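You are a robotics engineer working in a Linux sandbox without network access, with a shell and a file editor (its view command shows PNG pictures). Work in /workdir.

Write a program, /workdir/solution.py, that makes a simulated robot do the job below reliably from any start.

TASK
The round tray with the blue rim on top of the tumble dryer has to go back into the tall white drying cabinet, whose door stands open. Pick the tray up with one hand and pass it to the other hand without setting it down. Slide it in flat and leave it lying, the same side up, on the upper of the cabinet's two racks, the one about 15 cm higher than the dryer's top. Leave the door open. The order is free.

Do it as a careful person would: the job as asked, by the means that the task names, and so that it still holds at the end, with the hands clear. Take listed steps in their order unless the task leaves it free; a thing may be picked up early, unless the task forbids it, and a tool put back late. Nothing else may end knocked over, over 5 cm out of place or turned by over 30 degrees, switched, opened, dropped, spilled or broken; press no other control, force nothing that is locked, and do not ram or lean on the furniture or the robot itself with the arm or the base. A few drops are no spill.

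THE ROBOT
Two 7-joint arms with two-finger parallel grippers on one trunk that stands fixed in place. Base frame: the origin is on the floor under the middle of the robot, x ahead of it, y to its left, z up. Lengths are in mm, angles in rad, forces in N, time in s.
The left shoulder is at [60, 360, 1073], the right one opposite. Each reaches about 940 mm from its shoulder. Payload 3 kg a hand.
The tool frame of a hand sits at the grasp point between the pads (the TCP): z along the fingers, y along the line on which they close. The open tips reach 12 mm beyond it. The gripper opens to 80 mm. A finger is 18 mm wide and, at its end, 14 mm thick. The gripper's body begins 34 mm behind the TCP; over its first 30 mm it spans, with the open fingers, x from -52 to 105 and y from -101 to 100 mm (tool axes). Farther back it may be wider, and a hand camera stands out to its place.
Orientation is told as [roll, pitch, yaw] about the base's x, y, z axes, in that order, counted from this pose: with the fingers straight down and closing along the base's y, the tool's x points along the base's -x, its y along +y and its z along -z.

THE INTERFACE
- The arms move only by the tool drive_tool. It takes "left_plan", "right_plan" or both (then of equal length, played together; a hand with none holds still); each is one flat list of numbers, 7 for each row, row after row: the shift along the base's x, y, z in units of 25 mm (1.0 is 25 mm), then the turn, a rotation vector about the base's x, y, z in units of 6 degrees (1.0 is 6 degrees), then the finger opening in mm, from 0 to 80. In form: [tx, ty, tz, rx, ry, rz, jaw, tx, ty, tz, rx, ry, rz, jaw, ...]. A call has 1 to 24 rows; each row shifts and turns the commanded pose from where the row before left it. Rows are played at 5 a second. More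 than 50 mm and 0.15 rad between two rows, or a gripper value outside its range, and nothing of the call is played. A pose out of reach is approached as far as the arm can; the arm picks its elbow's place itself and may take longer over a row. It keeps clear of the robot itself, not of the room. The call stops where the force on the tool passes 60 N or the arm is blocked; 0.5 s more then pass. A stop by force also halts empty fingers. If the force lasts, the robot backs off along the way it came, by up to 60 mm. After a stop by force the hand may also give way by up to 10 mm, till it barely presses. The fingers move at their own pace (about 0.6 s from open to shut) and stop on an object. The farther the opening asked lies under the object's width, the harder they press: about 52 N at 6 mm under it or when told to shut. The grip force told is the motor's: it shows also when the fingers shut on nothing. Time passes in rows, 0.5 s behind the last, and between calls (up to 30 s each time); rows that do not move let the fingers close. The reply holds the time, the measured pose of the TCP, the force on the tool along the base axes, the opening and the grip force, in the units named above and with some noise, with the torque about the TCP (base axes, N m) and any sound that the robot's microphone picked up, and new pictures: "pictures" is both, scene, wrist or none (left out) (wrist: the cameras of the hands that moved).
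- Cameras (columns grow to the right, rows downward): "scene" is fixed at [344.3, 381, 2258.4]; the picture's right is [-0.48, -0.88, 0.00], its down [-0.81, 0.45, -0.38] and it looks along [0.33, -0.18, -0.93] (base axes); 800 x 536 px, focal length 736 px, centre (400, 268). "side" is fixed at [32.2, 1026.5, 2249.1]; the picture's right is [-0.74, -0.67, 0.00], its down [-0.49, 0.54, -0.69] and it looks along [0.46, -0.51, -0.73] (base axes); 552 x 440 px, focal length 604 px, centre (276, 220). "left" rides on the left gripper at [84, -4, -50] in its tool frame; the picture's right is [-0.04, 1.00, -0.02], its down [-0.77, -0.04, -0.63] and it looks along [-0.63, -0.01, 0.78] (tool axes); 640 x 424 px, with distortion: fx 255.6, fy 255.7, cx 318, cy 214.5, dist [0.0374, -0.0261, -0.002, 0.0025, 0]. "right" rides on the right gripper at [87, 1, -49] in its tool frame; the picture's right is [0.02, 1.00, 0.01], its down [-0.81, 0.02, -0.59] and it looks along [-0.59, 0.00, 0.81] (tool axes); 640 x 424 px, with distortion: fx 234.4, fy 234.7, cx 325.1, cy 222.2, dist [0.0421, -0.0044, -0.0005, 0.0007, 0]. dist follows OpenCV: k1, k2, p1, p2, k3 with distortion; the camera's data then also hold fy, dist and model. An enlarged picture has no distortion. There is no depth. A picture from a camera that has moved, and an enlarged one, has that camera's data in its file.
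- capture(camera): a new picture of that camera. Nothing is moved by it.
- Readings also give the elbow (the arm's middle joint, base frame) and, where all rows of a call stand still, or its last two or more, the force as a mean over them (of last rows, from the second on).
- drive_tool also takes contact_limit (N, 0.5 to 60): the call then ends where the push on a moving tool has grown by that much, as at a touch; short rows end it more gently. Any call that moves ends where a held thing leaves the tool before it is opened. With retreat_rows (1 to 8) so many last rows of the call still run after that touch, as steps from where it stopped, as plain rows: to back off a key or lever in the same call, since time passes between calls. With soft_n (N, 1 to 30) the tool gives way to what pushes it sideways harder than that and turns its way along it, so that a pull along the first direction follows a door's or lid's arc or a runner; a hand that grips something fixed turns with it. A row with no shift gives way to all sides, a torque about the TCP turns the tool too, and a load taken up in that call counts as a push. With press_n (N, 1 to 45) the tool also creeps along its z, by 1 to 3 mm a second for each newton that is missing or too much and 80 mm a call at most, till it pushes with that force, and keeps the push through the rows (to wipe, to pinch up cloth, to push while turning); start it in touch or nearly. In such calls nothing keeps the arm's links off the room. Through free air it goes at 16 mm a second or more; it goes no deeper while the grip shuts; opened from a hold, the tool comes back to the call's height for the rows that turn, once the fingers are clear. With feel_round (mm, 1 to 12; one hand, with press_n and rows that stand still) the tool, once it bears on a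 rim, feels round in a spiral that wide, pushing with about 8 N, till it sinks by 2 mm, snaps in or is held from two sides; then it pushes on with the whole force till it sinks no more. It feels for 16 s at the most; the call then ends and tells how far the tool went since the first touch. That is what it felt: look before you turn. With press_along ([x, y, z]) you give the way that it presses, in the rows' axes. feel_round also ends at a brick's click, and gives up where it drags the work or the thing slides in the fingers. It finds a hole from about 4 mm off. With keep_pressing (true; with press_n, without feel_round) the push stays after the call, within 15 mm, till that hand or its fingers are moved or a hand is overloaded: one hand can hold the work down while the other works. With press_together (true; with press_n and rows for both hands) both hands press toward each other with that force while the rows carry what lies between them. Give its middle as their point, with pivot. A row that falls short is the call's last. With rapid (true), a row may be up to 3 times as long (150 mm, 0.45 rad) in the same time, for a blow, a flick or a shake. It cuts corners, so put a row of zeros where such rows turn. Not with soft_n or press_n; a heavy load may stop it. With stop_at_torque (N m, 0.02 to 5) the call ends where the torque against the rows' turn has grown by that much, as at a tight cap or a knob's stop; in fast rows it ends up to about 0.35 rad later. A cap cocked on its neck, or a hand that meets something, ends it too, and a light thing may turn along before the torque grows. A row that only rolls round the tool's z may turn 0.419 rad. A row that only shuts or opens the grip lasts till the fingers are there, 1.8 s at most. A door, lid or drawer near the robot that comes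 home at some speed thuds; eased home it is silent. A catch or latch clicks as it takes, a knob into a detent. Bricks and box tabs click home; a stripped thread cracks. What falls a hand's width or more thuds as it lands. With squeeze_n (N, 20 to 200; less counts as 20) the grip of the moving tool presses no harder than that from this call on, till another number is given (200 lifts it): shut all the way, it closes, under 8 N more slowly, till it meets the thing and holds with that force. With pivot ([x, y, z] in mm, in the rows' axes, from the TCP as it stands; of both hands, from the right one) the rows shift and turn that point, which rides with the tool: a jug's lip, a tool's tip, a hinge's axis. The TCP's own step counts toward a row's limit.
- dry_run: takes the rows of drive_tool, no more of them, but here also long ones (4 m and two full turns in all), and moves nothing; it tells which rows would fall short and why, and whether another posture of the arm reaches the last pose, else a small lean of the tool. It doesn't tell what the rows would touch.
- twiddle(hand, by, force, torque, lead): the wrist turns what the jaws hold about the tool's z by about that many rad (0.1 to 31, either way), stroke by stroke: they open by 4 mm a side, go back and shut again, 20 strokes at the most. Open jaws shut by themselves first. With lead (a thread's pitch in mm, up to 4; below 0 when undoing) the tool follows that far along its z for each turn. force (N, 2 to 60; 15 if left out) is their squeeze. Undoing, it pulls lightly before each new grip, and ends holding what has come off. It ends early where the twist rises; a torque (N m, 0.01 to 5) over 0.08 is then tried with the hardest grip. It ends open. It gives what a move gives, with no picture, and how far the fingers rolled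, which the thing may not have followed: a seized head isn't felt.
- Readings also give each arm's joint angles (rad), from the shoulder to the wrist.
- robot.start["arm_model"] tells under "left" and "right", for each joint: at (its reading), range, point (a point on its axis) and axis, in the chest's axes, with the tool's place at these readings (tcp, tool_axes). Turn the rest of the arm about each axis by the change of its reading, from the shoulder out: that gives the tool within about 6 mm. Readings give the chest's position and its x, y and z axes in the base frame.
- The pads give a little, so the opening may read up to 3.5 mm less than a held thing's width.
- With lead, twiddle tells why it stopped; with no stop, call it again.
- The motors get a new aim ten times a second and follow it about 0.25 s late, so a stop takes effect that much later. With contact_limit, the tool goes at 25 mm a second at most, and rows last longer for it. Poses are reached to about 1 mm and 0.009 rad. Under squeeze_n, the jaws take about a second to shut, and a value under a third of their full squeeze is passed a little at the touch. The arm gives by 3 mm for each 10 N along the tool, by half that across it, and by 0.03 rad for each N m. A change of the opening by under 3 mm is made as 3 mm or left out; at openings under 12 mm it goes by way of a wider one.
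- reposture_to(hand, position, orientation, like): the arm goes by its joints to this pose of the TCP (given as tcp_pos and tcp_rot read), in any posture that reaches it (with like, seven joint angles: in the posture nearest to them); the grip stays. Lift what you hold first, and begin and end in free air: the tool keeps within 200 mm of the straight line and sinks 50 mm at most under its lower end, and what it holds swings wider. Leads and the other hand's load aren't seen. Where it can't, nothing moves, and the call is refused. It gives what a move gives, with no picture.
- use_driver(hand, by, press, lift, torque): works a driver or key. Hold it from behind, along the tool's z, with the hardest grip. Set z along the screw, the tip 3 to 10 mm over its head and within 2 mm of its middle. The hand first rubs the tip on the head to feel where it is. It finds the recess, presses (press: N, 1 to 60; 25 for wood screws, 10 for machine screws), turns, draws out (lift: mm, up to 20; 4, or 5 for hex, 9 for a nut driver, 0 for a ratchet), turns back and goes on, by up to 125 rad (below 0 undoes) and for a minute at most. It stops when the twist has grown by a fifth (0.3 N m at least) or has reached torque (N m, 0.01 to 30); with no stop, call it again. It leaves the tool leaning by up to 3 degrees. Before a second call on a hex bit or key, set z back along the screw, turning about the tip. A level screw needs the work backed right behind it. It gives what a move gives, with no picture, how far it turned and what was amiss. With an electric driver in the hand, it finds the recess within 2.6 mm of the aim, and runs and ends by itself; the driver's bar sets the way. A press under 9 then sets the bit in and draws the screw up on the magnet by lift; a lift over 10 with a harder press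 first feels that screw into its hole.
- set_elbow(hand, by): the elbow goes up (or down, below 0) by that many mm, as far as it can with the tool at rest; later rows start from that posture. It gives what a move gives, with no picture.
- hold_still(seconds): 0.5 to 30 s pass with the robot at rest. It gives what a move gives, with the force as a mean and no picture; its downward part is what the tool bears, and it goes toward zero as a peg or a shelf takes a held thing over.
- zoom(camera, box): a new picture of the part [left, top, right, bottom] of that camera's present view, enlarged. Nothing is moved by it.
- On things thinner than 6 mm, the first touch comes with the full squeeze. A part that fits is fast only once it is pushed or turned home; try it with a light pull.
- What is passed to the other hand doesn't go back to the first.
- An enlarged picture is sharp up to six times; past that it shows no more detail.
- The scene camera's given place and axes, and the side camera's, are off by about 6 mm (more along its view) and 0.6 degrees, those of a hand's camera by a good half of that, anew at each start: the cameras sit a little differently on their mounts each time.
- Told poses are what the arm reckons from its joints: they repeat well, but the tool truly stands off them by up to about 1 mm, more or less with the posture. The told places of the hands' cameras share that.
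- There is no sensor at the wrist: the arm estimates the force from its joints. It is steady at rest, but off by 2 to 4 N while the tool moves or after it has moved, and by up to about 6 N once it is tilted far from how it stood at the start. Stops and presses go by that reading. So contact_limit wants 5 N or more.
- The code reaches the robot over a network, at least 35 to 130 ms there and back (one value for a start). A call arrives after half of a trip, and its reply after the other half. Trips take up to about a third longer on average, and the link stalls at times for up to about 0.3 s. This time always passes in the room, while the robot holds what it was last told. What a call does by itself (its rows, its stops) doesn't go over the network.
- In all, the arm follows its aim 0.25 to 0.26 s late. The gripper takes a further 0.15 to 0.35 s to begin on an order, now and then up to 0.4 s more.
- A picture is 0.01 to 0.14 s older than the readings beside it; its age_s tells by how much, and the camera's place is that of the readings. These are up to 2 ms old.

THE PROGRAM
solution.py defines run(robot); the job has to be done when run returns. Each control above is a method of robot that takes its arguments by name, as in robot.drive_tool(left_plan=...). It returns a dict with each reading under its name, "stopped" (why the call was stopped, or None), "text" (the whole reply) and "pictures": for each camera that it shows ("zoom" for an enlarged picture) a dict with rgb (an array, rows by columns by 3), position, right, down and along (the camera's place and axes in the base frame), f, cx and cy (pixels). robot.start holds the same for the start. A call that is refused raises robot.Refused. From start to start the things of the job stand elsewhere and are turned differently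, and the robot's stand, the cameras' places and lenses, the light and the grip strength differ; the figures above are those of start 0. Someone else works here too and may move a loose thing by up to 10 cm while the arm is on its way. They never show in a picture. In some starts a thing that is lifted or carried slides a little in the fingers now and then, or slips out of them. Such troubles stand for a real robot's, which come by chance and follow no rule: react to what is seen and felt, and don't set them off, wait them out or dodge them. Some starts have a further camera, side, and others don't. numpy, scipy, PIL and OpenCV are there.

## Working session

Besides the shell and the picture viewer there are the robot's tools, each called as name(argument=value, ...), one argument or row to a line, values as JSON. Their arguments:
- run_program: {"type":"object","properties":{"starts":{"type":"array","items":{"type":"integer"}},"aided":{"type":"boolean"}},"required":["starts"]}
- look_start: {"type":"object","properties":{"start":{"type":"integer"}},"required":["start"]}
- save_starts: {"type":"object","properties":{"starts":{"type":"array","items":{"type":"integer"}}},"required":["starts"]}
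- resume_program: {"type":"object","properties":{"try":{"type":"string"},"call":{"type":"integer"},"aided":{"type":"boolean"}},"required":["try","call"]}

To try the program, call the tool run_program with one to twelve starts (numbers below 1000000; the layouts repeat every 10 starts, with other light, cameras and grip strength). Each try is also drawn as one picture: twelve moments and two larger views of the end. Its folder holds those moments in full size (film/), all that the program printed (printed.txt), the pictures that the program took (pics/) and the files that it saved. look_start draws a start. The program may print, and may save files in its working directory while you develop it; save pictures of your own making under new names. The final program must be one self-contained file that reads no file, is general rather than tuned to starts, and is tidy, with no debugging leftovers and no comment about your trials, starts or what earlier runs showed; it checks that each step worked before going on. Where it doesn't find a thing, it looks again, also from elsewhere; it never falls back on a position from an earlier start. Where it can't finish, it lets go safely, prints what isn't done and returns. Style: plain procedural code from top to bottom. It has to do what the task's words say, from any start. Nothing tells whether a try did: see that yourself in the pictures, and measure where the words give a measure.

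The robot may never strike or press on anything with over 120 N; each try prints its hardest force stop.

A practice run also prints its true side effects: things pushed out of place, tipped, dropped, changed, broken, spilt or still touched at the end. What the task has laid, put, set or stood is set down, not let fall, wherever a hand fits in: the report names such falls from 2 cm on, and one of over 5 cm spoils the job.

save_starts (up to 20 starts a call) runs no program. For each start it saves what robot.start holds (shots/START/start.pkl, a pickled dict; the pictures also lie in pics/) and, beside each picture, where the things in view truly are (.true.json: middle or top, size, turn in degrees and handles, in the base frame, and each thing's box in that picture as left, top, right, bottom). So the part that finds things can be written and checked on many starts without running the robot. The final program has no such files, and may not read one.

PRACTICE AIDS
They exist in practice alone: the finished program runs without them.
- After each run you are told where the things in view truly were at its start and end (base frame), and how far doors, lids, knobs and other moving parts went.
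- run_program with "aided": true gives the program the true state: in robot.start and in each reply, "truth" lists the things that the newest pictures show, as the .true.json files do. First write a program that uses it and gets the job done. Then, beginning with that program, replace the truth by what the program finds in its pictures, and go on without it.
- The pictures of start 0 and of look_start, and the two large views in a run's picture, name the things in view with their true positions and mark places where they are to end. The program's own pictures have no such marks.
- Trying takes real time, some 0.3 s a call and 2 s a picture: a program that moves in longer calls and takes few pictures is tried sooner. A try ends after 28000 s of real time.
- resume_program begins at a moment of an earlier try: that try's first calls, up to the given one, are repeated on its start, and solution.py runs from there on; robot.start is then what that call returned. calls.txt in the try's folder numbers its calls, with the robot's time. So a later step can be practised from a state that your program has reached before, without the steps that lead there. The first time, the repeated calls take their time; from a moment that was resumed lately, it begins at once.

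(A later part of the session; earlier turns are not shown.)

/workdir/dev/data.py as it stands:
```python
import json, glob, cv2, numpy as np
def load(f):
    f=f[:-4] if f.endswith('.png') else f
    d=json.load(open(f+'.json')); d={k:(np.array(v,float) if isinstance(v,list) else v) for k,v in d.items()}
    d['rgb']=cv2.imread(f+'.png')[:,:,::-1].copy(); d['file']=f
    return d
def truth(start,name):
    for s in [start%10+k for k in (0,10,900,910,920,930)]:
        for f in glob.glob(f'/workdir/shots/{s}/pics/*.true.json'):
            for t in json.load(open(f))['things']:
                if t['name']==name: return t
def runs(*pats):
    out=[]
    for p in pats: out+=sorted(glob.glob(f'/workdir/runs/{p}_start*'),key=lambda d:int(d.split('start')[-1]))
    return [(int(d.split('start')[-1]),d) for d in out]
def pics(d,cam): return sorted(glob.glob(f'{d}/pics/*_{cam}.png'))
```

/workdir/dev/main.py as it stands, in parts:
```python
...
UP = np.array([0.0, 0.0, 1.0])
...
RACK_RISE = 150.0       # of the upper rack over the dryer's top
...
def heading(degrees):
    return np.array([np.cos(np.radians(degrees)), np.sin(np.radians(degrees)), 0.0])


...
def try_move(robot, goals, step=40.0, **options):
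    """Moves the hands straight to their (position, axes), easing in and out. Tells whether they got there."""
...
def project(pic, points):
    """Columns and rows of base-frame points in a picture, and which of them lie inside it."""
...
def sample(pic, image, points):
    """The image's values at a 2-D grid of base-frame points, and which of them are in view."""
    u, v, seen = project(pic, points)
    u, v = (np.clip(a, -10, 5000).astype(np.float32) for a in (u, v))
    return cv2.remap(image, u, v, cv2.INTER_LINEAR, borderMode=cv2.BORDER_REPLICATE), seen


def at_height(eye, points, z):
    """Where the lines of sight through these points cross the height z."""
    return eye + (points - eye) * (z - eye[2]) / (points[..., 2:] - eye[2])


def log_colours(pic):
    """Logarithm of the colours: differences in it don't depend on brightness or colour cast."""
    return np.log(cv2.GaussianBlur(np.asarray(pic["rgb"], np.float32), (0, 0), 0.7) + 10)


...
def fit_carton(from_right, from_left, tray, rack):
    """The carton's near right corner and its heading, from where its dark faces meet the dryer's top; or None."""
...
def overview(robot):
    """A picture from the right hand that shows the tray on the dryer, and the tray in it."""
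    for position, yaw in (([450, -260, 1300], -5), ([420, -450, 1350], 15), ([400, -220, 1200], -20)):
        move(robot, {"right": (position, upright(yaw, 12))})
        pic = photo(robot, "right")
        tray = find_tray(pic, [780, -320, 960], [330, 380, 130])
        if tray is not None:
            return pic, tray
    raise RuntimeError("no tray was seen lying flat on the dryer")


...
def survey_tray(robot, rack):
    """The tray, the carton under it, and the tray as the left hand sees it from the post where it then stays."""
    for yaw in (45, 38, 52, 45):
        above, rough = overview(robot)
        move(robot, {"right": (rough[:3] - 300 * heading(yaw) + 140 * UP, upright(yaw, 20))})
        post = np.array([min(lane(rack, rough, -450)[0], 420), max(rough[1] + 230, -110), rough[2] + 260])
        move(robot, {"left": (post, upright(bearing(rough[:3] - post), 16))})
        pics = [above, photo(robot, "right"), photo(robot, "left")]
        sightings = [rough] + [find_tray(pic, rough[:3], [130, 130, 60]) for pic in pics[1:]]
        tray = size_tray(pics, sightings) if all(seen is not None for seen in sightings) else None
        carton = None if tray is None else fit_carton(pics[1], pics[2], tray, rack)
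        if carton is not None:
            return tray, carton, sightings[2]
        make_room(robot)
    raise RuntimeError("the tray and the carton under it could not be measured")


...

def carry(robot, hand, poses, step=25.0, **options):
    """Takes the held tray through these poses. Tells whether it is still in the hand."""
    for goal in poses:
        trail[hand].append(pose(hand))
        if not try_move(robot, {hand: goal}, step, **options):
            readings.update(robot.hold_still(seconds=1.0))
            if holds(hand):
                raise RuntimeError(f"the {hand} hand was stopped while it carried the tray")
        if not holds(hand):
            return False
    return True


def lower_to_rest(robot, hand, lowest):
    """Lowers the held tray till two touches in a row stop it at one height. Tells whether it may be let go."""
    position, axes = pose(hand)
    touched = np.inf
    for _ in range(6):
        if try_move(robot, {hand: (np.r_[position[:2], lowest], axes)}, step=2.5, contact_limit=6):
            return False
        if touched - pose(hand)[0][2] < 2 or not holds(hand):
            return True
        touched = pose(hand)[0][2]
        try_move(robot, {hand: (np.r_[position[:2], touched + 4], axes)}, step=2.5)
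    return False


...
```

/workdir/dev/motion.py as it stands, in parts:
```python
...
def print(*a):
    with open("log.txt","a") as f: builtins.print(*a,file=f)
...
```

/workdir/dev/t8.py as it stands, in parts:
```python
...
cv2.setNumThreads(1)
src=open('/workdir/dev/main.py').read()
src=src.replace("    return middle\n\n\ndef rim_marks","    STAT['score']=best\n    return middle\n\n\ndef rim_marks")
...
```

```bash
cd /workdir && cat > dev/t10.py <<'E'
import sys,re,ast; sys.path.insert(0,'/workdir/dev')
from data import *
for s,d in runs(*sys.argv[1:]):
    L=[l for l in open(d+'/log.txt') if ' move ' in l and ' left ' in l]
    F=np.array([[ast.literal_eval(x) for x in re.findall(r'\[[^\]]*\]',l)[:2]] for l in L])
    i=[k for k,l in enumerate(L) if 'stopped' in l]
    if i: i=i[0]; print(s,'Fz',F[i-1:i+5,1,2].tolist(),'z',F[i:i+3,0,2].tolist(),'range',F[:,1,2].min(),F[:,1,2].max())
E
python3 dev/t10.py 006 007
```

```text
30 Fz [-1.9, -2.2, -2.9, -1.4, -1.3, -2.8] z [1001.7, 1004.7, 1001.7] range -4.0 -0.1
31 Fz [2.0, 2.9, 1.8, 2.2, 2.4, 1.3] z [1007.2, 1009.8, 1007.2] range -1.2 2.9
32 Fz [-2.0, 0.0, -1.6, -1.5, -1.7, -2.4] z [1007.3, 1010.8, 1007.4] range -2.5 0.5
33 Fz [0.6, 1.9, 0.5, 1.4, 0.2, 0.2] z [1003.4, 1006.8, 1003.6] range -1.8 1.9
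34 Fz [1.2, 0.9, -0.2, 0.6, 0.6, -0.3] z [1004.5, 1007.6, 1004.5] range -0.7 1.5
35 Fz [2.1, 2.3, 1.5, 2.2, 1.2, 1.4] z [1010.6, 1013.9, 1010.6] range -1.5 2.4
36 Fz [-1.8, 0.2, -1.5, 0.1, -0.9, -1.7] z [1001.1, 1004.2, 1001.2] range -2.3 0.5
37 Fz [-0.6, 1.0, -2.1, -0.6, -2.4, -1.3] z [999.4, 1002.7, 999.7] range -2.7 2.9
38 Fz [1.1, 3.3, 1.1, 2.6, 0.5, 0.2] z [1015.4, 1018.9, 1015.5] range -2.4 7.8
39 Fz [-0.5, 1.5, 1.3, 0.1, 0.6, -0.2] z [1002.8, 1006.1, 1002.9] range -2.3 2.5
3002 Fz [-0.6, 2.5, 0.2, 3.1, 2.2, 1.1] z [1007.6, 1010.6, 1007.4] range -1.4 3.1
15773 Fz [0.4, 2.3, 0.4, -0.3, 0.7, 0.7] z [1003.3, 1006.8, 1003.4] range -2.8 2.8
104732 Fz [-7.1, -2.5, -7.9, -4.0, -3.4, -4.4] z [1007.2, 1010.2, 1007.0] range -8.1 0.7
250117 Fz [-2.3, 2.5, -0.9, 3.2, 1.1, 0.0] z [999.8, 1004.1, 1000.0] range -2.8 3.2
399008 Fz [-4.8, -0.4, -3.9, -1.0, -1.1, -2.5] z [1014.9, 1017.7, 1015.0] range -4.8 0.9
512349 Fz [1.4, 2.4, 1.1, 2.3, 0.0, 1.7] z [1002.3, 1005.0, 1002.3] range -0.8 2.4
678901 Fz [1.1, 1.8, 1.2, 2.3, 0.6, 0.7] z [1007.0, 1010.0, 1006.8] range -0.3 2.3
734565 Fz [1.3, -0.1, -0.3, 1.0, -0.5, -1.4] z [1010.5, 1013.7, 1010.6] range -2.1 1.6
845210 Fz [-2.0, -0.8, -2.9, -0.5, -2.2, -2.5] z [1002.0, 1005.3, 1002.1] range -2.9 1.3
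923456 Fz [-0.5, -1.6, -3.0, -1.9, -0.7, -2.3] z [1000.8, 1004.3, 1001.0] range -3.0 1.9
999997 Fz [1.6, 1.9, 0.2, 0.7, 1.3, 0.7] z [1000.3, 1004.1, 1000.5] range -3.8 1.9
```

```bash
cd /workdir && python3 - <<'E'
s=open('dev/main.py').read()
def rep(old,new):
    global s
    assert old in s, old
    s=s.replace(old,new)
rep("step=2.5, contact_limit=6)","step=2.5, contact_limit=9)")
rep("def carry(robot, hand, poses, step=25.0, **options):","def carry(robot, hand, poses, step=25.0):")
rep("if not try_move(robot, {hand: goal}, step, **options):","if not try_move(robot, {hand: goal}, step):")
rep('''        above, rough = overview(robot)
''','''        above, rough = overview(robot)
        if rough[2] < rack["edge"][2] - 0.6 * RACK_RISE:
            raise RuntimeError("the tray lies flat on the dryer's top, where no finger fits under its rim")
''')
rep('raise RuntimeError("no tray was seen lying flat on the dryer")','raise RuntimeError("no level tray was seen on the dryer")')
open('dev/main.py','w').write(s)
E
sed -n '/holding and carrying/,/picking up/p' dev/main.py | head -70; awk 'length>120' dev/main.py; python3 -m pyflakes dev/main.py; cat dev/main.py dev/logwrap.py > solution.py
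```

```text
# ---------------------------------------------------------------- holding and carrying

def at_rim(hand, tray, yaw, outside, z):
    """The level pose at height z that points at the tray's middle, its TCP so far outside the rim."""
    return np.r_[tray[:2], z] - (tray[3] + outside) * heading(yaw), level(hand, yaw)


def holding(hand, tray, middle, yaw):
    """The pose of a hand that holds the tray with its middle there."""
    return at_rim(hand, np.r_[middle, tray[3]], yaw, -GRIP_DEPTH, middle[2])


def raised(goal, rise):
    return goal[0] + rise * UP, goal[1]


def lane(rack, tray, side):
    """A place for the tray's middle in the free lane before the cabinet, a little higher than the rack."""
    point = at_rack(rack, -FRAME_DEPTH - tray[3] - 40, side, rack["edge"][2] + 40)
    return point - max(0.0, point[0] - 440) * heading(rack["yaw"])


def carry_heading(hand, middle):
    """The heading of a hand that holds the tray there with its wrist well off the shoulder and bent inward."""
    offset = (middle - SHOULDER[hand])[:2]
    distance, lever = np.linalg.norm(offset), TOOL_LENGTH + TRAY_RADIUS - GRIP_DEPTH
    bend = np.degrees(np.arccos(np.clip((distance ** 2 + lever ** 2 - 310 ** 2) / (2 * distance * lever), -1, 1)))
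    return bearing(offset) + INWARD[hand] * max(bend, 22.0)


def carry(robot, hand, poses, step=25.0):
    """Takes the held tray through these poses. Tells whether it is still in the hand."""
    for goal in poses:
        trail[hand].append(pose(hand))
        if not try_move(robot, {hand: goal}, step):
            readings.update(robot.hold_still(seconds=1.0))
            if holds(hand):
                raise RuntimeError(f"the {hand} hand was stopped while it carried the tray")
        if not holds(hand):
            return False
    return True


def lower_to_rest(robot, hand, lowest):
    """Lowers the held tray till two touches in a row stop it at one height. Tells whether it may be let go."""
    position, axes = pose(hand)
    touched = np.inf
    for _ in range(6):
        if try_move(robot, {hand: (np.r_[position[:2], lowest], axes)}, step=2.5, contact_limit=9):
            return False
        if touched - pose(hand)[0][2] < 2 or not holds(hand):
            return True
        touched = pose(hand)[0][2]
        try_move(robot, {hand: (np.r_[position[:2], touched + 4], axes)}, step=2.5)
    return False
# ---------------------------------------------------------------- picking up
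python3.13: No module named pyflakes
```

run_program(
  starts=[48214,1040,2151,3262,4373,5484,6595,7606,8717,9828,10939,11044],
)

```text
start 48214: the program ran to its end; ended at 127 s after 61 calls; force stops 0; side effects: none; picture: runs/015_start48214/film.png
truly, at the start (base frame, mm): round tray middle [847.0, -401.0, 974.0], turned 38.0 degrees; drying cabinet upper rack top [944.0, 438.0, 998.0], turned -92.0 degrees; cabinet timer middle [652.0, 56.0, 1228.0], turned to 0.0 degrees (shut 0.0, open 270.0)
truly, at the end (base frame, mm): round tray middle [935.0, 426.0, 1004.0], turned 127.0 degrees; drying cabinet upper rack top [944.0, 438.0, 998.0], turned -92.0 degrees; tumble dryer program dial middle [580.0, -347.0, 775.0], turned to -0.0 degrees (shut 0.0, open 315.0); tumble dryer water tank middle [668.0, -166.0, 767.0], slid to 0.0 (shut 0.0, open 200.0); cabinet timer middle [652.0, 56.0, 1228.0], turned to 0.0 degrees (shut 0.0, open 270.0)
truly, parts that move: cabinet timer turns from 0 (shut) to 270 (open) degrees: 0 at the start, 0 to 0 on the way, 0 at the end; drying cabinet door turns from 0 (shut) to 100 (open) degrees: 100 at the start, 100 to 100 on the way, 100 at the end; tumble dryer start button slides from 0 (shut) to 2 (open) mm: -0 at the start, -0 to -0 on the way, -0 at the end; tumble dryer power button slides from 0 (shut) to 2 (open) mm: -0 at the start, -0 to -0 on the way, -0 at the end; tumble dryer program dial turns from 0 (shut) to 315 (open) degrees: -0 at the start, -0 to -0 on the way, -0 at the end; tumble dryer water tank slides from 0 (shut) to 200 (open) mm: 0 at the start, 0 to 0 on the way, 0 at the end
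Done: the tray lies flat on the upper rack.

start 1040: the program ran to its end; ended at 128 s after 61 calls; force stops 0; side effects: none; picture: runs/015_start1040/film.png
truly, at the start (base frame, mm): round tray middle [895.0, -233.0, 972.0], turned -33.0 degrees; drying cabinet upper rack top [879.0, 608.0, 996.0], turned -86.0 degrees; cabinet timer middle [624.0, 200.0, 1226.0], turned to 0.0 degrees (shut 0.0, open 270.0)
truly, at the end (base frame, mm): round tray middle [871.0, 598.0, 1002.0], turned 57.0 degrees; drying cabinet upper rack top [879.0, 608.0, 996.0], turned -86.0 degrees; tumble dryer program dial middle [590.0, -208.0, 772.0], turned to -0.0 degrees (shut 0.0, open 315.0); cabinet timer middle [624.0, 200.0, 1226.0], turned to 0.0 degrees (shut 0.0, open 270.0); tumble dryer water tank middle [660.0, -20.0, 764.0], slid to 0.0 (shut 0.0, open 200.0)
truly, parts that move: cabinet timer turns from 0 (shut) to 270 (open) degrees: 0 at the start, 0 to 0 on the way, 0 at the end; tumble dryer start button slides from 0 (shut) to 2 (open) mm: -0 at the start, -0 to -0 on the way, -0 at the end; tumble dryer power button slides from 0 (shut) to 2 (open) mm: -0 at the start, -0 to -0 on the way, -0 at the end; tumble dryer program dial turns from 0 (shut) to 315 (open) degrees: -0 at the start, -0 to -0 on the way, -0 at the end; tumble dryer water tank slides from 0 (shut) to 200 (open) mm: 0 at the start, 0 to 0 on the way, 0 at the end; drying cabinet door turns from 0 (shut) to 100 (open) degrees: 100 at the start, 100 to 100 on the way, 100 at the end
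Done: the tray lies flat on the upper rack.

start 2151: the program ran to its end; ended at 129 s after 61 calls; force stops 0; side effects: none; picture: runs/015_start2151/film.png
truly, at the start (base frame, mm): round tray middle [748.0, -379.0, 977.0], turned 141.0 degrees; drying cabinet upper rack top [875.0, 561.0, 1001.0], turned -89.0 degrees; cabinet timer middle [602.0, 164.0, 1231.0], turned to 0.0 degrees (shut 0.0, open 270.0); fusing tape box middle [758.0, -372.0, 911.0], turned -179.0 degrees; felt dryer ball middle [1038.0, -201.0, 1303.0], turned -179.0 degrees; tumble dryer program dial middle [550.0, -242.0, 778.0], turned to -0.0 degrees (shut 0.0, open 315.0); tumble dryer water tank middle [629.0, -57.0, 770.0], slid to 0.0 (shut 0.0, open 200.0); dryer ball tray middle [1072.0, -95.0, 1289.0], turned -89.0 degrees
truly, at the end (base frame, mm): round tray middle [874.0, 553.0, 1007.0], turned -133.0 degrees; drying cabinet upper rack top [875.0, 561.0, 1001.0], turned -89.0 degrees; tumble dryer program dial middle [550.0, -242.0, 778.0], turned to -0.0 degrees (shut 0.0, open 315.0); tumble dryer water tank middle [629.0, -57.0, 770.0], slid to 0.0 (shut 0.0, open 200.0); fusing tape box middle [758.0, -372.0, 911.0], turned -179.0 degrees; cabinet timer middle [602.0, 164.0, 1231.0], turned to 0.0 degrees (shut 0.0, open 270.0)
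truly, parts that move: cabinet timer turns from 0 (shut) to 270 (open) degrees: 0 at the start, 0 to 0 on the way, 0 at the end; tumble dryer program dial turns from 0 (shut) to 315 (open) degrees: -0 at the start, -0 to -0 on the way, -0 at the end; tumble dryer water tank slides from 0 (shut) to 200 (open) mm: 0 at the start, 0 to 0 on the way, 0 at the end; tumble dryer start button slides from 0 (shut) to 2 (open) mm: -0 at the start, -0 to -0 on the way, -0 at the end; tumble dryer power button slides from 0 (shut) to 2 (open) mm: -0 at the start, -0 to -0 on the way, -0 at the end; drying cabinet door turns from 0 (shut) to 100 (open) degrees: 100 at the start, 100 to 100 on the way, 100 at the end
Done: the tray lies flat on the upper rack.

start 3262: the program ran to its end; ended at 124 s after 61 calls; force stops 0; side effects: none; picture: runs/015_start3262/film.png
truly, at the start (base frame, mm): round tray middle [905.0, -363.0, 977.0], turned -4.0 degrees; drying cabinet upper rack top [868.0, 455.0, 1001.0], turned -88.0 degrees; cabinet timer middle [597.0, 57.0, 1231.0], turned to 0.0 degrees (shut 0.0, open 270.0)
truly, at the end (base frame, mm): round tray middle [862.0, 460.0, 1007.0], turned 141.0 degrees; drying cabinet upper rack top [868.0, 455.0, 1001.0], turned -88.0 degrees; tumble dryer program dial middle [547.0, -349.0, 778.0], turned to -0.0 degrees (shut 0.0, open 315.0); tumble dryer water tank middle [624.0, -164.0, 770.0], slid to 0.0 (shut 0.0, open 200.0); cabinet timer middle [597.0, 57.0, 1231.0], turned to 0.0 degrees (shut 0.0, open 270.0)
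truly, parts that move: cabinet timer turns from 0 (shut) to 270 (open) degrees: 0 at the start, 0 to 0 on the way, 0 at the end; drying cabinet door turns from 0 (shut) to 100 (open) degrees: 100 at the start, 100 to 100 on the way, 100 at the end; tumble dryer program dial turns from 0 (shut) to 315 (open) degrees: -0 at the start, -0 to -0 on the way, -0 at the end; tumble dryer water tank slides from 0 (shut) to 200 (open) mm: 0 at the start, 0 to 0 on the way, 0 at the end
Done: the tray lies flat on the upper rack.

start 4373: the program ran to its end; ended at 129 s after 61 calls; force stops 0; side effects: none; picture: runs/015_start4373/film.png
truly, at the start (base frame, mm): round tray middle [791.0, -383.0, 973.0], turned -104.0 degrees; drying cabinet upper rack top [930.0, 502.0, 997.0], turned -90.0 degrees; cabinet timer middle [652.0, 110.0, 1227.0], turned to 0.0 degrees (shut 0.0, open 270.0)
truly, at the end (base frame, mm): round tray middle [928.0, 497.0, 1003.0], turned -18.0 degrees; drying cabinet upper rack top [930.0, 502.0, 997.0], turned -90.0 degrees; tumble dryer program dial middle [594.0, -295.0, 774.0], turned to -0.0 degrees (shut 0.0, open 315.0); tumble dryer water tank middle [675.0, -111.0, 766.0], slid to 0.0 (shut 0.0, open 200.0); cabinet timer middle [652.0, 110.0, 1227.0], turned to 0.0 degrees (shut 0.0, open 270.0); fusing tape box middle [799.0, -376.0, 907.0], turned -180.0 degrees
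truly, parts that move: cabinet timer turns from 0 (shut) to 270 (open) degrees: 0 at the start, 0 to 0 on the way, 0 at the end; tumble dryer start button slides from 0 (shut) to 2 (open) mm: -0 at the start, -0 to -0 on the way, -0 at the end; tumble dryer power button slides from 0 (shut) to 2 (open) mm: -0 at the start, -0 to -0 on the way, -0 at the end; tumble dryer program dial turns from 0 (shut) to 315 (open) degrees: -0 at the start, -0 to -0 on the way, -0 at the end; tumble dryer water tank slides from 0 (shut) to 200 (open) mm: 0 at the start, 0 to 0 on the way, 0 at the end; drying cabinet door turns from 0 (shut) to 100 (open) degrees: 100 at the start, 100 to 100 on the way, 100 at the end
Done: the tray lies flat on the upper rack.

start 5484: the program ran to its end; ended at 126 s after 61 calls; force stops 0; side effects: none; picture: runs/015_start5484/film.png
truly, at the start (base frame, mm): round tray middle [847.0, -401.0, 974.0], turned 38.0 degrees; drying cabinet upper rack top [944.0, 438.0, 998.0], turned -92.0 degrees; cabinet timer middle [652.0, 56.0, 1228.0], turned to 0.0 degrees (shut 0.0, open 270.0); fusing tape box middle [866.0, -390.0, 908.0], turned 178.0 degrees; tumble dryer water tank middle [668.0, -166.0, 767.0], slid to 0.0 (shut 0.0, open 200.0)
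truly, at the end (base frame, mm): round tray middle [946.0, 426.0, 1004.0], turned 128.0 degrees; drying cabinet upper rack top [944.0, 438.0, 998.0], turned -92.0 degrees; tumble dryer program dial middle [580.0, -347.0, 775.0], turned to -0.0 degrees (shut 0.0, open 315.0); tumble dryer water tank middle [668.0, -166.0, 767.0], slid to 0.0 (shut 0.0, open 200.0); cabinet timer middle [652.0, 56.0, 1228.0], turned to 0.0 degrees (shut 0.0, open 270.0)
truly, parts that move: cabinet timer turns from 0 (shut) to 270 (open) degrees: 0 at the start, 0 to 0 on the way, 0 at the end; tumble dryer water tank slides from 0 (shut) to 200 (open) mm: 0 at the start, 0 to 0 on the way, 0 at the end; drying cabinet door turns from 0 (shut) to 100 (open) degrees: 100 at the start, 100 to 100 on the way, 100 at the end; tumble dryer start button slides from 0 (shut) to 2 (open) mm: -0 at the start, -0 to -0 on the way, -0 at the end; tumble dryer power button slides from 0 (shut) to 2 (open) mm: -0 at the start, -0 to -0 on the way, -0 at the end; tumble dryer program dial turns from 0 (shut) to 315 (open) degrees: -0 at the start, -0 to -0 on the way, -0 at the end
Done: the tray lies flat on the upper rack.

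start 6595: the program ran to its end; ended at 128 s after 61 calls; force stops 0; side effects: none; picture: runs/015_start6595/film.png
truly, at the start (base frame, mm): round tray middle [763.0, -279.0, 980.0], turned 161.0 degrees; drying cabinet upper rack top [877.0, 595.0, 1004.0], turned -88.0 degrees; cabinet timer middle [612.0, 193.0, 1234.0], turned to 0.0 degrees (shut 0.0, open 270.0)
truly, at the end (base frame, mm): round tray middle [875.0, 586.0, 1010.0], turned -121.0 degrees; drying cabinet upper rack top [877.0, 595.0, 1004.0], turned -88.0 degrees; tumble dryer program dial middle [569.0, -214.0, 781.0], turned to -0.0 degrees (shut 0.0, open 315.0); fusing tape box middle [776.0, -285.0, 914.0], turned -178.0 degrees; cabinet timer middle [612.0, 193.0, 1234.0], turned to 0.0 degrees (shut 0.0, open 270.0); tumble dryer water tank middle [643.0, -28.0, 773.0], slid to 0.0 (shut 0.0, open 200.0)
truly, parts that move: cabinet timer turns from 0 (shut) to 270 (open) degrees: 0 at the start, 0 to 0 on the way, 0 at the end; tumble dryer start button slides from 0 (shut) to 2 (open) mm: -0 at the start, -0 to -0 on the way, -0 at the end; tumble dryer power button slides from 0 (shut) to 2 (open) mm: -0 at the start, -0 to -0 on the way, -0 at the end; tumble dryer program dial turns from 0 (shut) to 315 (open) degrees: -0 at the start, -0 to -0 on the way, -0 at the end; tumble dryer water tank slides from 0 (shut) to 200 (open) mm: 0 at the start, 0 to 0 on the way, 0 at the end
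Done: the tray lies flat on the upper rack.

start 7606: the program ran to its end; ended at 125 s after 61 calls; force stops 0; side effects: none; picture: runs/015_start7606/film.png
truly, at the start (base frame, mm): round tray middle [729.0, -234.0, 971.0], turned 152.0 degrees; drying cabinet upper rack top [911.0, 555.0, 995.0], turned -91.0 degrees; cabinet timer middle [620.0, 172.0, 1225.0], turned to 0.0 degrees (shut 0.0, open 270.0); fusing tape box middle [754.0, -232.0, 905.0], turned 179.0 degrees
truly, at the end (base frame, mm): round tray middle [906.0, 554.0, 1001.0], turned -126.0 degrees; drying cabinet upper rack top [911.0, 555.0, 995.0], turned -91.0 degrees; tumble dryer program dial middle [549.0, -232.0, 772.0], turned to -0.0 degrees (shut 0.0, open 315.0); fusing tape box middle [754.0, -232.0, 905.0], turned 179.0 degrees; tumble dryer water tank middle [636.0, -51.0, 764.0], slid to 0.0 (shut 0.0, open 200.0); cabinet timer middle [620.0, 172.0, 1225.0], turned to 0.0 degrees (shut 0.0, open 270.0)
truly, parts that move: cabinet timer turns from 0 (shut) to 270 (open) degrees: 0 at the start, 0 to 0 on the way, 0 at the end; tumble dryer power button slides from 0 (shut) to 2 (open) mm: -0 at the start, -0 to -0 on the way, -0 at the end; tumble dryer program dial turns from 0 (shut) to 315 (open) degrees: -0 at the start, -0 to -0 on the way, -0 at the end; tumble dryer start button slides from 0 (shut) to 2 (open) mm: -0 at the start, -0 to -0 on the way, -0 at the end; tumble dryer water tank slides from 0 (shut) to 200 (open) mm: 0 at the start, 0 to 0 on the way, 0 at the end
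Done: the tray lies flat on the upper rack.

start 8717: the program ran to its end; ended at 123 s after 61 calls; force stops 0; side effects: none; picture: runs/015_start8717/film.png
truly, at the start (base frame, mm): round tray middle [745.0, -296.0, 970.0], turned 45.0 degrees; drying cabinet upper rack top [849.0, 399.0, 994.0], turned -86.0 degrees; cabinet timer middle [596.0, -10.0, 1224.0], turned to 0.0 degrees (shut 0.0, open 270.0); fusing tape box middle [761.0, -308.0, 904.0], turned -176.0 degrees
truly, at the end (base frame, mm): round tray middle [845.0, 389.0, 1000.0], turned 114.0 degrees; drying cabinet upper rack top [849.0, 399.0, 994.0], turned -86.0 degrees; cabinet timer middle [596.0, -10.0, 1224.0], turned to 0.0 degrees (shut 0.0, open 270.0); tumble dryer water tank middle [633.0, -230.0, 762.0], slid to 0.0 (shut 0.0, open 200.0); tumble dryer program dial middle [564.0, -418.0, 770.0], turned to -0.0 degrees (shut 0.0, open 315.0); fusing tape box middle [761.0, -308.0, 904.0], turned -176.0 degrees
truly, parts that move: cabinet timer turns from 0 (shut) to 270 (open) degrees: 0 at the start, 0 to 0 on the way, 0 at the end; drying cabinet door turns from 0 (shut) to 100 (open) degrees: 100 at the start, 100 to 100 on the way, 100 at the end; tumble dryer program dial turns from 0 (shut) to 315 (open) degrees: -0 at the start, -0 to -0 on the way, -0 at the end; tumble dryer power button slides from 0 (shut) to 2 (open) mm: -0 at the start, -0 to -0 on the way, -0 at the end; tumble dryer start button slides from 0 (shut) to 2 (open) mm: -0 at the start, -0 to -0 on the way, -0 at the end; tumble dryer water tank slides from 0 (shut) to 200 (open) mm: 0 at the start, 0 to 0 on the way, 0 at the end
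Done: the tray lies flat on the upper rack.

start 9828: the program ran to its end; ended at 125 s after 61 calls; force stops 0; side effects: none; picture: runs/015_start9828/film.png
truly, at the start (base frame, mm): round tray middle [858.0, -185.0, 985.0], turned -44.0 degrees; drying cabinet upper rack top [835.0, 639.0, 1009.0], turned -84.0 degrees; cabinet timer middle [597.0, 221.0, 1239.0], turned to 0.0 degrees (shut 0.0, open 270.0)
truly, at the end (base frame, mm): round tray middle [833.0, 625.0, 1015.0], turned 42.0 degrees; drying cabinet upper rack top [835.0, 639.0, 1009.0], turned -84.0 degrees; tumble dryer program dial middle [581.0, -188.0, 786.0], turned to -0.0 degrees (shut 0.0, open 315.0); cabinet timer middle [597.0, 221.0, 1239.0], turned to 0.0 degrees (shut 0.0, open 270.0); tumble dryer water tank middle [643.0, 3.0, 778.0], slid to 0.0 (shut 0.0, open 200.0)
truly, parts that move: cabinet timer turns from 0 (shut) to 270 (open) degrees: 0 at the start, 0 to 0 on the way, 0 at the end; tumble dryer start button slides from 0 (shut) to 2 (open) mm: -0 at the start, -0 to -0 on the way, -0 at the end; tumble dryer power button slides from 0 (shut) to 2 (open) mm: -0 at the start, -0 to -0 on the way, -0 at the end; tumble dryer program dial turns from 0 (shut) to 315 (open) degrees: -0 at the start, -0 to -0 on the way, -0 at the end; tumble dryer water tank slides from 0 (shut) to 200 (open) mm: 0 at the start, 0 to 0 on the way, 0 at the end; drying cabinet door turns from 0 (shut) to 100 (open) degrees: 100 at the start, 100 to 100 on the way, 100 at the end
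Done: the tray lies flat on the upper rack.

start 10939: the program ran to its end; ended at 33 s after 19 calls; force stops 0; side effects: none; picture: runs/015_start10939/film.png
truly, at the start (base frame, mm): round tray middle [683.0, -340.0, 973.0], turned 66.0 degrees; drying cabinet upper rack top [924.0, 488.0, 997.0], turned -89.0 degrees; cabinet timer middle [651.0, 92.0, 1227.0], turned to 0.0 degrees (shut 0.0, open 270.0)
truly, at the end (base frame, mm): round tray middle [683.0, -340.0, 973.0], turned 66.0 degrees; drying cabinet upper rack top [924.0, 488.0, 997.0], turned -89.0 degrees; cabinet timer middle [651.0, 92.0, 1227.0], turned to 0.0 degrees (shut 0.0, open 270.0); fusing tape box middle [698.0, -347.0, 907.0], turned -179.0 degrees; tumble dryer start button middle [612.0, -574.0, 757.0], slid to -0.0 (shut 0.0, open 2.0); tumble dryer power button middle [610.0, -469.0, 757.0], slid to -0.0 (shut 0.0, open 2.0); tumble dryer program dial middle [599.0, -314.0, 773.0], turned to -0.0 degrees (shut 0.0, open 315.0)
truly, parts that move: cabinet timer turns from 0 (shut) to 270 (open) degrees: 0 at the start, 0 to 0 on the way, 0 at the end; drying cabinet door turns from 0 (shut) to 100 (open) degrees: 100 at the start, 100 to 100 on the way, 100 at the end; tumble dryer start button slides from 0 (shut) to 2 (open) mm: -0 at the start, -0 to -0 on the way, -0 at the end; tumble dryer power button slides from 0 (shut) to 2 (open) mm: -0 at the start, -0 to -0 on the way, -0 at the end; tumble dryer program dial turns from 0 (shut) to 315 (open) degrees: -0 at the start, -0 to -0 on the way, -0 at the end
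Not done: the tray is not in its place, because no free stretch of the tray's rim is within reach.

start 11044: the program ran to its end; ended at 129 s after 61 calls; force stops 0; side effects: none; picture: runs/015_start11044/film.png
truly, at the start (base frame, mm): round tray middle [847.0, -401.0, 974.0], turned 38.0 degrees; drying cabinet upper rack top [944.0, 438.0, 998.0], turned -92.0 degrees; cabinet timer middle [652.0, 56.0, 1228.0], turned to 0.0 degrees (shut 0.0, open 270.0)
truly, at the end (base frame, mm): round tray middle [944.0, 434.0, 1004.0], turned 128.0 degrees; drying cabinet upper rack top [944.0, 438.0, 998.0], turned -92.0 degrees; tumble dryer program dial middle [580.0, -347.0, 775.0], turned to -0.0 degrees (shut 0.0, open 315.0); tumble dryer water tank middle [668.0, -166.0, 767.0], slid to 0.0 (shut 0.0, open 200.0); cabinet timer middle [652.0, 56.0, 1228.0], turned to 0.0 degrees (shut 0.0, open 270.0)
truly, parts that move: cabinet timer turns from 0 (shut) to 270 (open) degrees: 0 at the start, 0 to 0 on the way, 0 at the end; drying cabinet door turns from 0 (shut) to 100 (open) degrees: 100 at the start, 100 to 100 on the way, 100 at the end; tumble dryer start button slides from 0 (shut) to 2 (open) mm: -0 at the start, -0 to -0 on the way, -0 at the end; tumble dryer power button slides from 0 (shut) to 2 (open) mm: -0 at the start, -0 to -0 on the way, -0 at the end; tumble dryer program dial turns from 0 (shut) to 315 (open) degrees: -0 at the start, -0 to -0 on the way, -0 at the end; tumble dryer water tank slides from 0 (shut) to 200 (open) mm: 0 at the start, 0 to 0 on the way, 0 at the end
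Done: the tray lies flat on the upper rack.
```

```bash
cd /workdir && grep -v " move " runs/015_start10939/log.txt | cut -c1-140; cat > dev/t11.py <<'E'
import sys,ast; sys.path.insert(0,'/workdir/dev')
from data import *; from main import *
def get(d,n): return [ast.literal_eval(l.split(n,1)[1].strip()) for l in open(d+'/log.txt') if l.split()[1]==n]
d=sys.argv[1]
rk=get(d,'fit_rack')[-1]; rk['edge']=np.array(rk['edge']); tray=np.array(get(d,'size_tray')[0])
B=load(pics(d,'right')[3]); W=load(pics(d,'left')[5]); c,yaw=fit_carton(B,W,tray,rk)
ims=[]
for p in (B,W):
    im=p['rgb'][:,:,::-1].copy()
    u,v,_=project(p,np.array([c+130*heading(yaw),c,c+130*heading(yaw+90)]))
    cv2.polylines(im,[np.c_[u,v].astype(np.int32)],False,(0,255,0),1); ims.append(im[:330])
cv2.imwrite('dev/m1.png',np.hstack(ims))
E
python3 dev/t11.py runs/015_start10939
```

```text
4.3 find_tray [682.0, -343.0, 975.8, 155.0]
12.6 fit_rack {'edge': [699.9, 476.1, 1002.8], 'yaw': 0.5, 'width': 595.0}
20.6 find_tray [682.0, -343.1, 975.6, 155.0]
27.7 find_tray [685.7, -342.1, 977.3, 155.0]
27.7 find_tray [679.1, -341.6, 984.7, 155.0]
27.7 size_tray [682.5, -342.3, 979.0, 155.1]
27.7 fit_carton [[462.2, -537.2, 852.8], -3.5]
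27.7 survey_tray [[682.5, -342.3, 979.0, 155.1], [[462.2, -537.2, 852.8], -3.5], [679.1, -341.6, 984.7, 155.0]]
```

View /workdir/dev/m1.png

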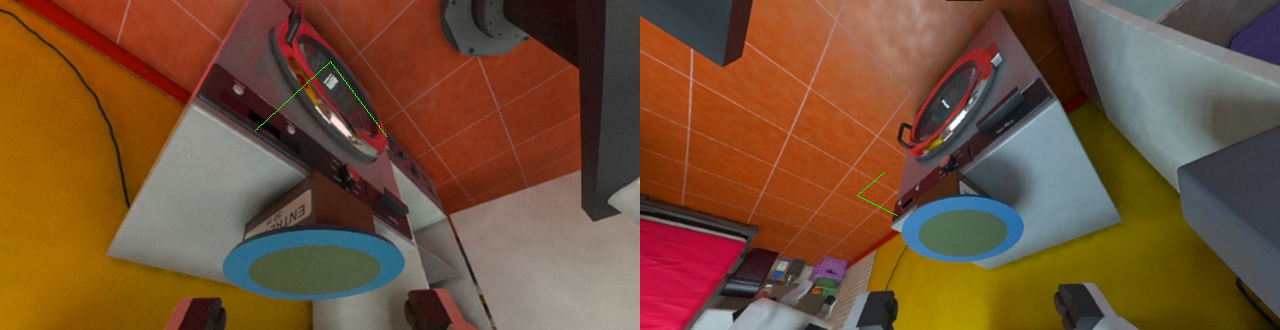

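```bash
cd /workdir && cat > dev/cases.py <<'E'
import sys,ast,os; sys.path.insert(0,'/workdir/dev')
from data import *; from main import heading, UP
def get(d,n): return [ast.literal_eval(l.split(n,1)[1].strip()) for l in open(d+'/log.txt') if l.split()[1]==n]
BOX={0:None,2:dict(centre=[936,-371,911],yaw=-178),8:dict(centre=[879,-187,919],yaw=-174),4:dict(centre=[866,-390,908],yaw=178)}
def cases(*pats):
    for s,d in runs(*pats):
        if not os.path.exists(d+'/log.txt') or not get(d,'size_tray'): continue
        rk=get(d,'fit_rack')[-1]; rk['edge']=np.array(rk['edge']); tray=np.array(get(d,'size_tray')[0])
        b=BOX.get(s%10) or truth(s,'fusing tape box') or dict(centre=[915,-229,906],yaw=-176)
        yaw=(b['yaw']+270)%180-90; k=np.array(b['centre'])-110*heading(yaw)-80*heading(yaw+90)-60*UP
        yield s,load(pics(d,'right')[3]),load(pics(d,'left')[5]),load(pics(d,'right')[2]),tray,rk,k,yaw
E
cat > dev/t12.py <<'E'
from cases import *; from main import *
ims=[]
for s,B,W,A,tray,rk,k,yaw in cases('006','007','015'):
    if s not in (10939,39,512349,48214,8717): continue
    o=np.arange(-230.0,170.0,2.0); below=np.r_[tray[:2],rk['edge'][2]-150]
    grid=below+o[:,None,None]*heading(yaw)+o[:,None]*heading(yaw+90)
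    ims.append(np.vstack([sample(p,p['rgb'][:,:,::-1].copy(),grid)[0][::-1,::-1] for p in (B,W,A)]))
cv2.imwrite('/workdir/dev/m1.png',np.hstack(ims))
E
cd dev && python3 t12.py
```

```text
(no output)
```

View /workdir/dev/m1.png

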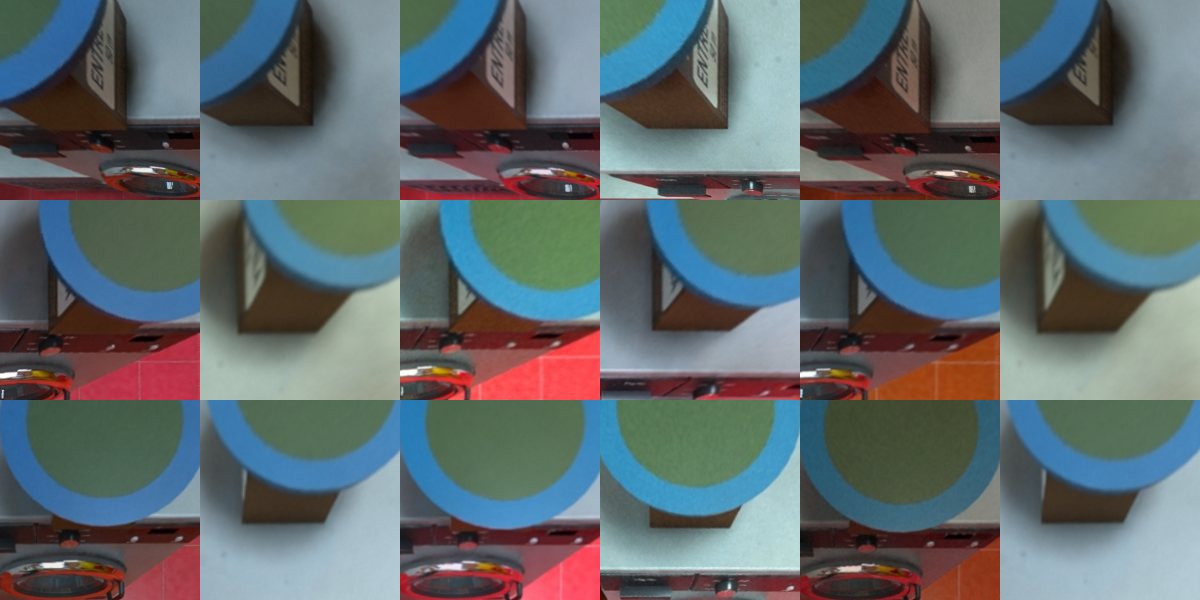

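```bash
cd /workdir/dev && cat > t13.py <<'E'
from cases import *; from main import *
from multiprocessing import Pool
cv2.setNumThreads(1)
np.set_printoptions(suppress=True,linewidth=220,precision=2)
def lines(pic,C,tray,grid,yaw,n,V):
    plan,seen=sample(pic,C,grid)
    sight=grid-pic["position"]
    seen&=np.linalg.norm(at_height(pic["position"],grid,tray[2])-tray[:3],axis=2)>tray[3]+20
    val=V['b']*plan.min(2)-V['c']*np.ptp(plan,axis=2); grey=np.ptp(plan,axis=2)<V['grey']
    out=[]
    for axis,window in enumerate([(n,1),(1,n)]):
        h=V['h']; steps=np.roll(val,h,axis)-np.roll(val,-h,axis)
        facing=seen&(sight@heading(yaw+90*axis)>0)&np.roll(grey,10,axis)
        out.append(cv2.blur(facing*steps/(np.abs(steps)+V['k']),window,anchor=(0,0)))
    return out
def one(a):
    (s,B,W,A,tray,rk,k,tyaw),V=a
    o,n=np.arange(-210.0,120.0,2.0),65
    off=np.hypot(o[:,None]+0.62*tray[3],o+0.52*tray[3])/tray[3]
    below=np.r_[tray[:2],rk["edge"][2]-150]; good=bad=best=-9; CB,CW=log_colours(B),log_colours(W)
    for turn in range(-30,31,2):
        yaw=rk["yaw"]+turn; grid=below+o[:,None,None]*heading(yaw)+o[:,None]*heading(yaw+90)
        f,r=lines(B,CB,tray,grid,yaw,n,V); f=np.minimum(f,lines(W,CW,tray,grid,yaw,n,V)[0])
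        sc=(f.clip(0)+r-V['p']*off-abs(turn)/200)[:-n,:-n]; e=np.abs(grid-k)[:-n,:-n]
        ok=(e[...,1]<15)&(e[...,0]<(50 if s%10==9 else 15))&(abs(yaw-tyaw)<10)
        good=max(good,np.where(ok,sc,-9).max()); bad=max(bad,np.where(ok|(e[...,1]<20),-9,sc).max())
        if sc.max()>best: best=sc.max(); err=np.r_[(grid-k)[np.unravel_index(sc.argmax(),sc.shape)][:2],yaw-tyaw]
    return s,good,good-bad,*err
if __name__=='__main__':
  C=list(cases('006','007','015'))
  with Pool(2) as P:
    for V in [dict(b=1,c=0,grey=9,h=2,k=.5,p=.2),dict(b=1,c=1,grey=9,h=2,k=.5,p=.2),dict(b=1,c=1,grey=.5,h=2,k=.5,p=.2),dict(b=1,c=2,grey=.5,h=2,k=.5,p=.2),dict(b=1,c=1,grey=.5,h=3,k=.5,p=.3),dict(b=1,c=1,grey=.5,h=2,k=.5,p=.4)]:
        X=np.array(P.map(one,[(c,V) for c in C])); fl=X[:,0]%10==9
        print(V,'\n  flush good',X[fl,1],'margin',X[fl,2],'dx',X[fl,3],'\n  other good',X[~fl,1].min().round(2),'margin',X[~fl,2].min().round(2),'err',X[~fl,3:].min(0),X[~fl,3:].max(0))
E
python3 t13.py
```

```text
{'b': 1, 'c': 0, 'grey': 9, 'h': 2, 'k': 0.5, 'p': 0.2} 
  flush good [0.79 0.75 0.78] margin [ 0.22  0.18 -0.01] dx [ -39.06  -35.87 -127.22] 
  other good 0.61 margin 0.05 err [ -6.62 -17.02  -5.  ] [ 5.21 13.64  0.5 ]
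{'b': 1, 'c': 1, 'grey': 9, 'h': 2, 'k': 0.5, 'p': 0.2} 
  flush good [0.95 0.96 0.99] margin [0.16 0.23 0.08] dx [-39.06 -35.92 -42.09] 
  other good 0.74 margin 0.05 err [ -4.72 -17.93  -5.  ] [ 7.21 15.38  1.  ]
{'b': 1, 'c': 1, 'grey': 0.5, 'h': 2, 'k': 0.5, 'p': 0.2} 
  flush good [0.6  0.64 0.93] margin [-0.18 -0.1   0.01] dx [-136.51 -108.6   -42.09] 
  other good 0.74 margin 0.05 err [ -4.72 -17.93  -5.  ] [ 7.21 15.38  1.  ]
{'b': 1, 'c': 2, 'grey': 0.5, 'h': 2, 'k': 0.5, 'p': 0.2} 
  flush good [0.69 0.74 1.05] margin [-0.21 -0.06  0.05] dx [-136.51 -100.9   -42.09] 
  other good 0.83 margin 0.05 err [ -4.86 -15.94  -5.  ] [ 9.63 15.28  0.5 ]
{'b': 1, 'c': 1, 'grey': 0.5, 'h': 3, 'k': 0.5, 'p': 0.3} 
  flush good [0.62 0.73 0.96] margin [-0.07  0.06  0.13] dx [-119.1   -29.87  -42.09] 
  other good 0.94 margin 0.0 err [ -4.64 -19.92  -4.  ] [ 9.09 13.28  2.5 ]
{'b': 1, 'c': 1, 'grey': 0.5, 'h': 2, 'k': 0.5, 'p': 0.4} 
  flush good [0.58 0.6  0.87] margin [0.02 0.08 0.17] dx [  5.92 -31.92 -42.09] 
  other good 0.71 margin 0.04 err [ -4.72 -17.93  -5.  ] [ 7.21 15.38  1.  ]
```

```bash
cd /workdir/dev && python3 - <<'E'
s=open('t13.py').read()
s=s.replace("h=V['h']; steps=np.roll(val,h,axis)-np.roll(val,-h,axis)","h=V['h']; steps=correlate1d(val,[1]+[0]*(2*h-1)+[-1],axis)")
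s=s.replace("cv2.setNumThreads(1)","cv2.setNumThreads(1)\nfrom scipy.ndimage import correlate1d")
s=s.replace("ok=(e[...,1]<15)","ok=(e[...,1]<20)").replace("ok|(e[...,1]<20)","(e[...,1]<32)&(e[...,0]<(62 if s%10==9 else 27))")
a=s.index("for V in ["); b=s.index("]:",a)
s=s[:a]+"for V in [dict(b=1,c=0,grey=9,h=2,k=.5,p=.2),dict(b=1,c=1,grey=9,h=2,k=.5,p=.2),dict(b=1,c=1,grey=9,h=2,k=.5,p=.5),dict(b=1,c=2,grey=9,h=2,k=.5,p=.5)"+s[b:]
s=s.replace("X[~fl,3:].max(0))","X[~fl,3:].max(0),'worst',X[np.abs(X[:,4]).argsort()[-3:],0])")
open('t13.py','w').write(s)
E
python3 t13.py
```

```text
{'b': 1, 'c': 0, 'grey': 9, 'h': 2, 'k': 0.5, 'p': 0.2} 
  flush good [0.79 0.75 0.78] margin [0.25 0.22 0.26] dx [-39.06 -35.87 -42.09] 
  other good 0.61 margin 0.14 err [ -6.62 -17.02  -5.  ] [ 5.21 13.64  0.5 ] worst [845210.  48214.   9828.]
{'b': 1, 'c': 1, 'grey': 9, 'h': 2, 'k': 0.5, 'p': 0.2} 
  flush good [0.95 0.96 0.99] margin [0.29 0.25 0.38] dx [-39.06 -35.92 -42.09] 
  other good 0.75 margin 0.26 err [ -4.72 -17.93  -5.  ] [ 7.21 15.38  1.  ] worst [845210.  48214.   9828.]
{'b': 1, 'c': 1, 'grey': 9, 'h': 2, 'k': 0.5, 'p': 0.5} 
  flush good [0.88 0.89 0.91] margin [0.32 0.31 0.4 ] dx [-39.06 -35.92 -42.09] 
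  other good 0.71 margin 0.24 err [ -4.72 -17.93  -5.  ] [ 7.21 15.38  1.  ] worst [845210.  48214.   9828.]
{'b': 1, 'c': 2, 'grey': 9, 'h': 2, 'k': 0.5, 'p': 0.5} 
  flush good [0.98 1.04 1.03] margin [0.37 0.36 0.45] dx [-39.04   4.07 -42.09] 
  other good 0.78 margin 0.26 err [ -4.86 -15.94  -5.  ] [ 9.63 15.28  0.5 ] worst [ 48214. 845210.   9828.]
```

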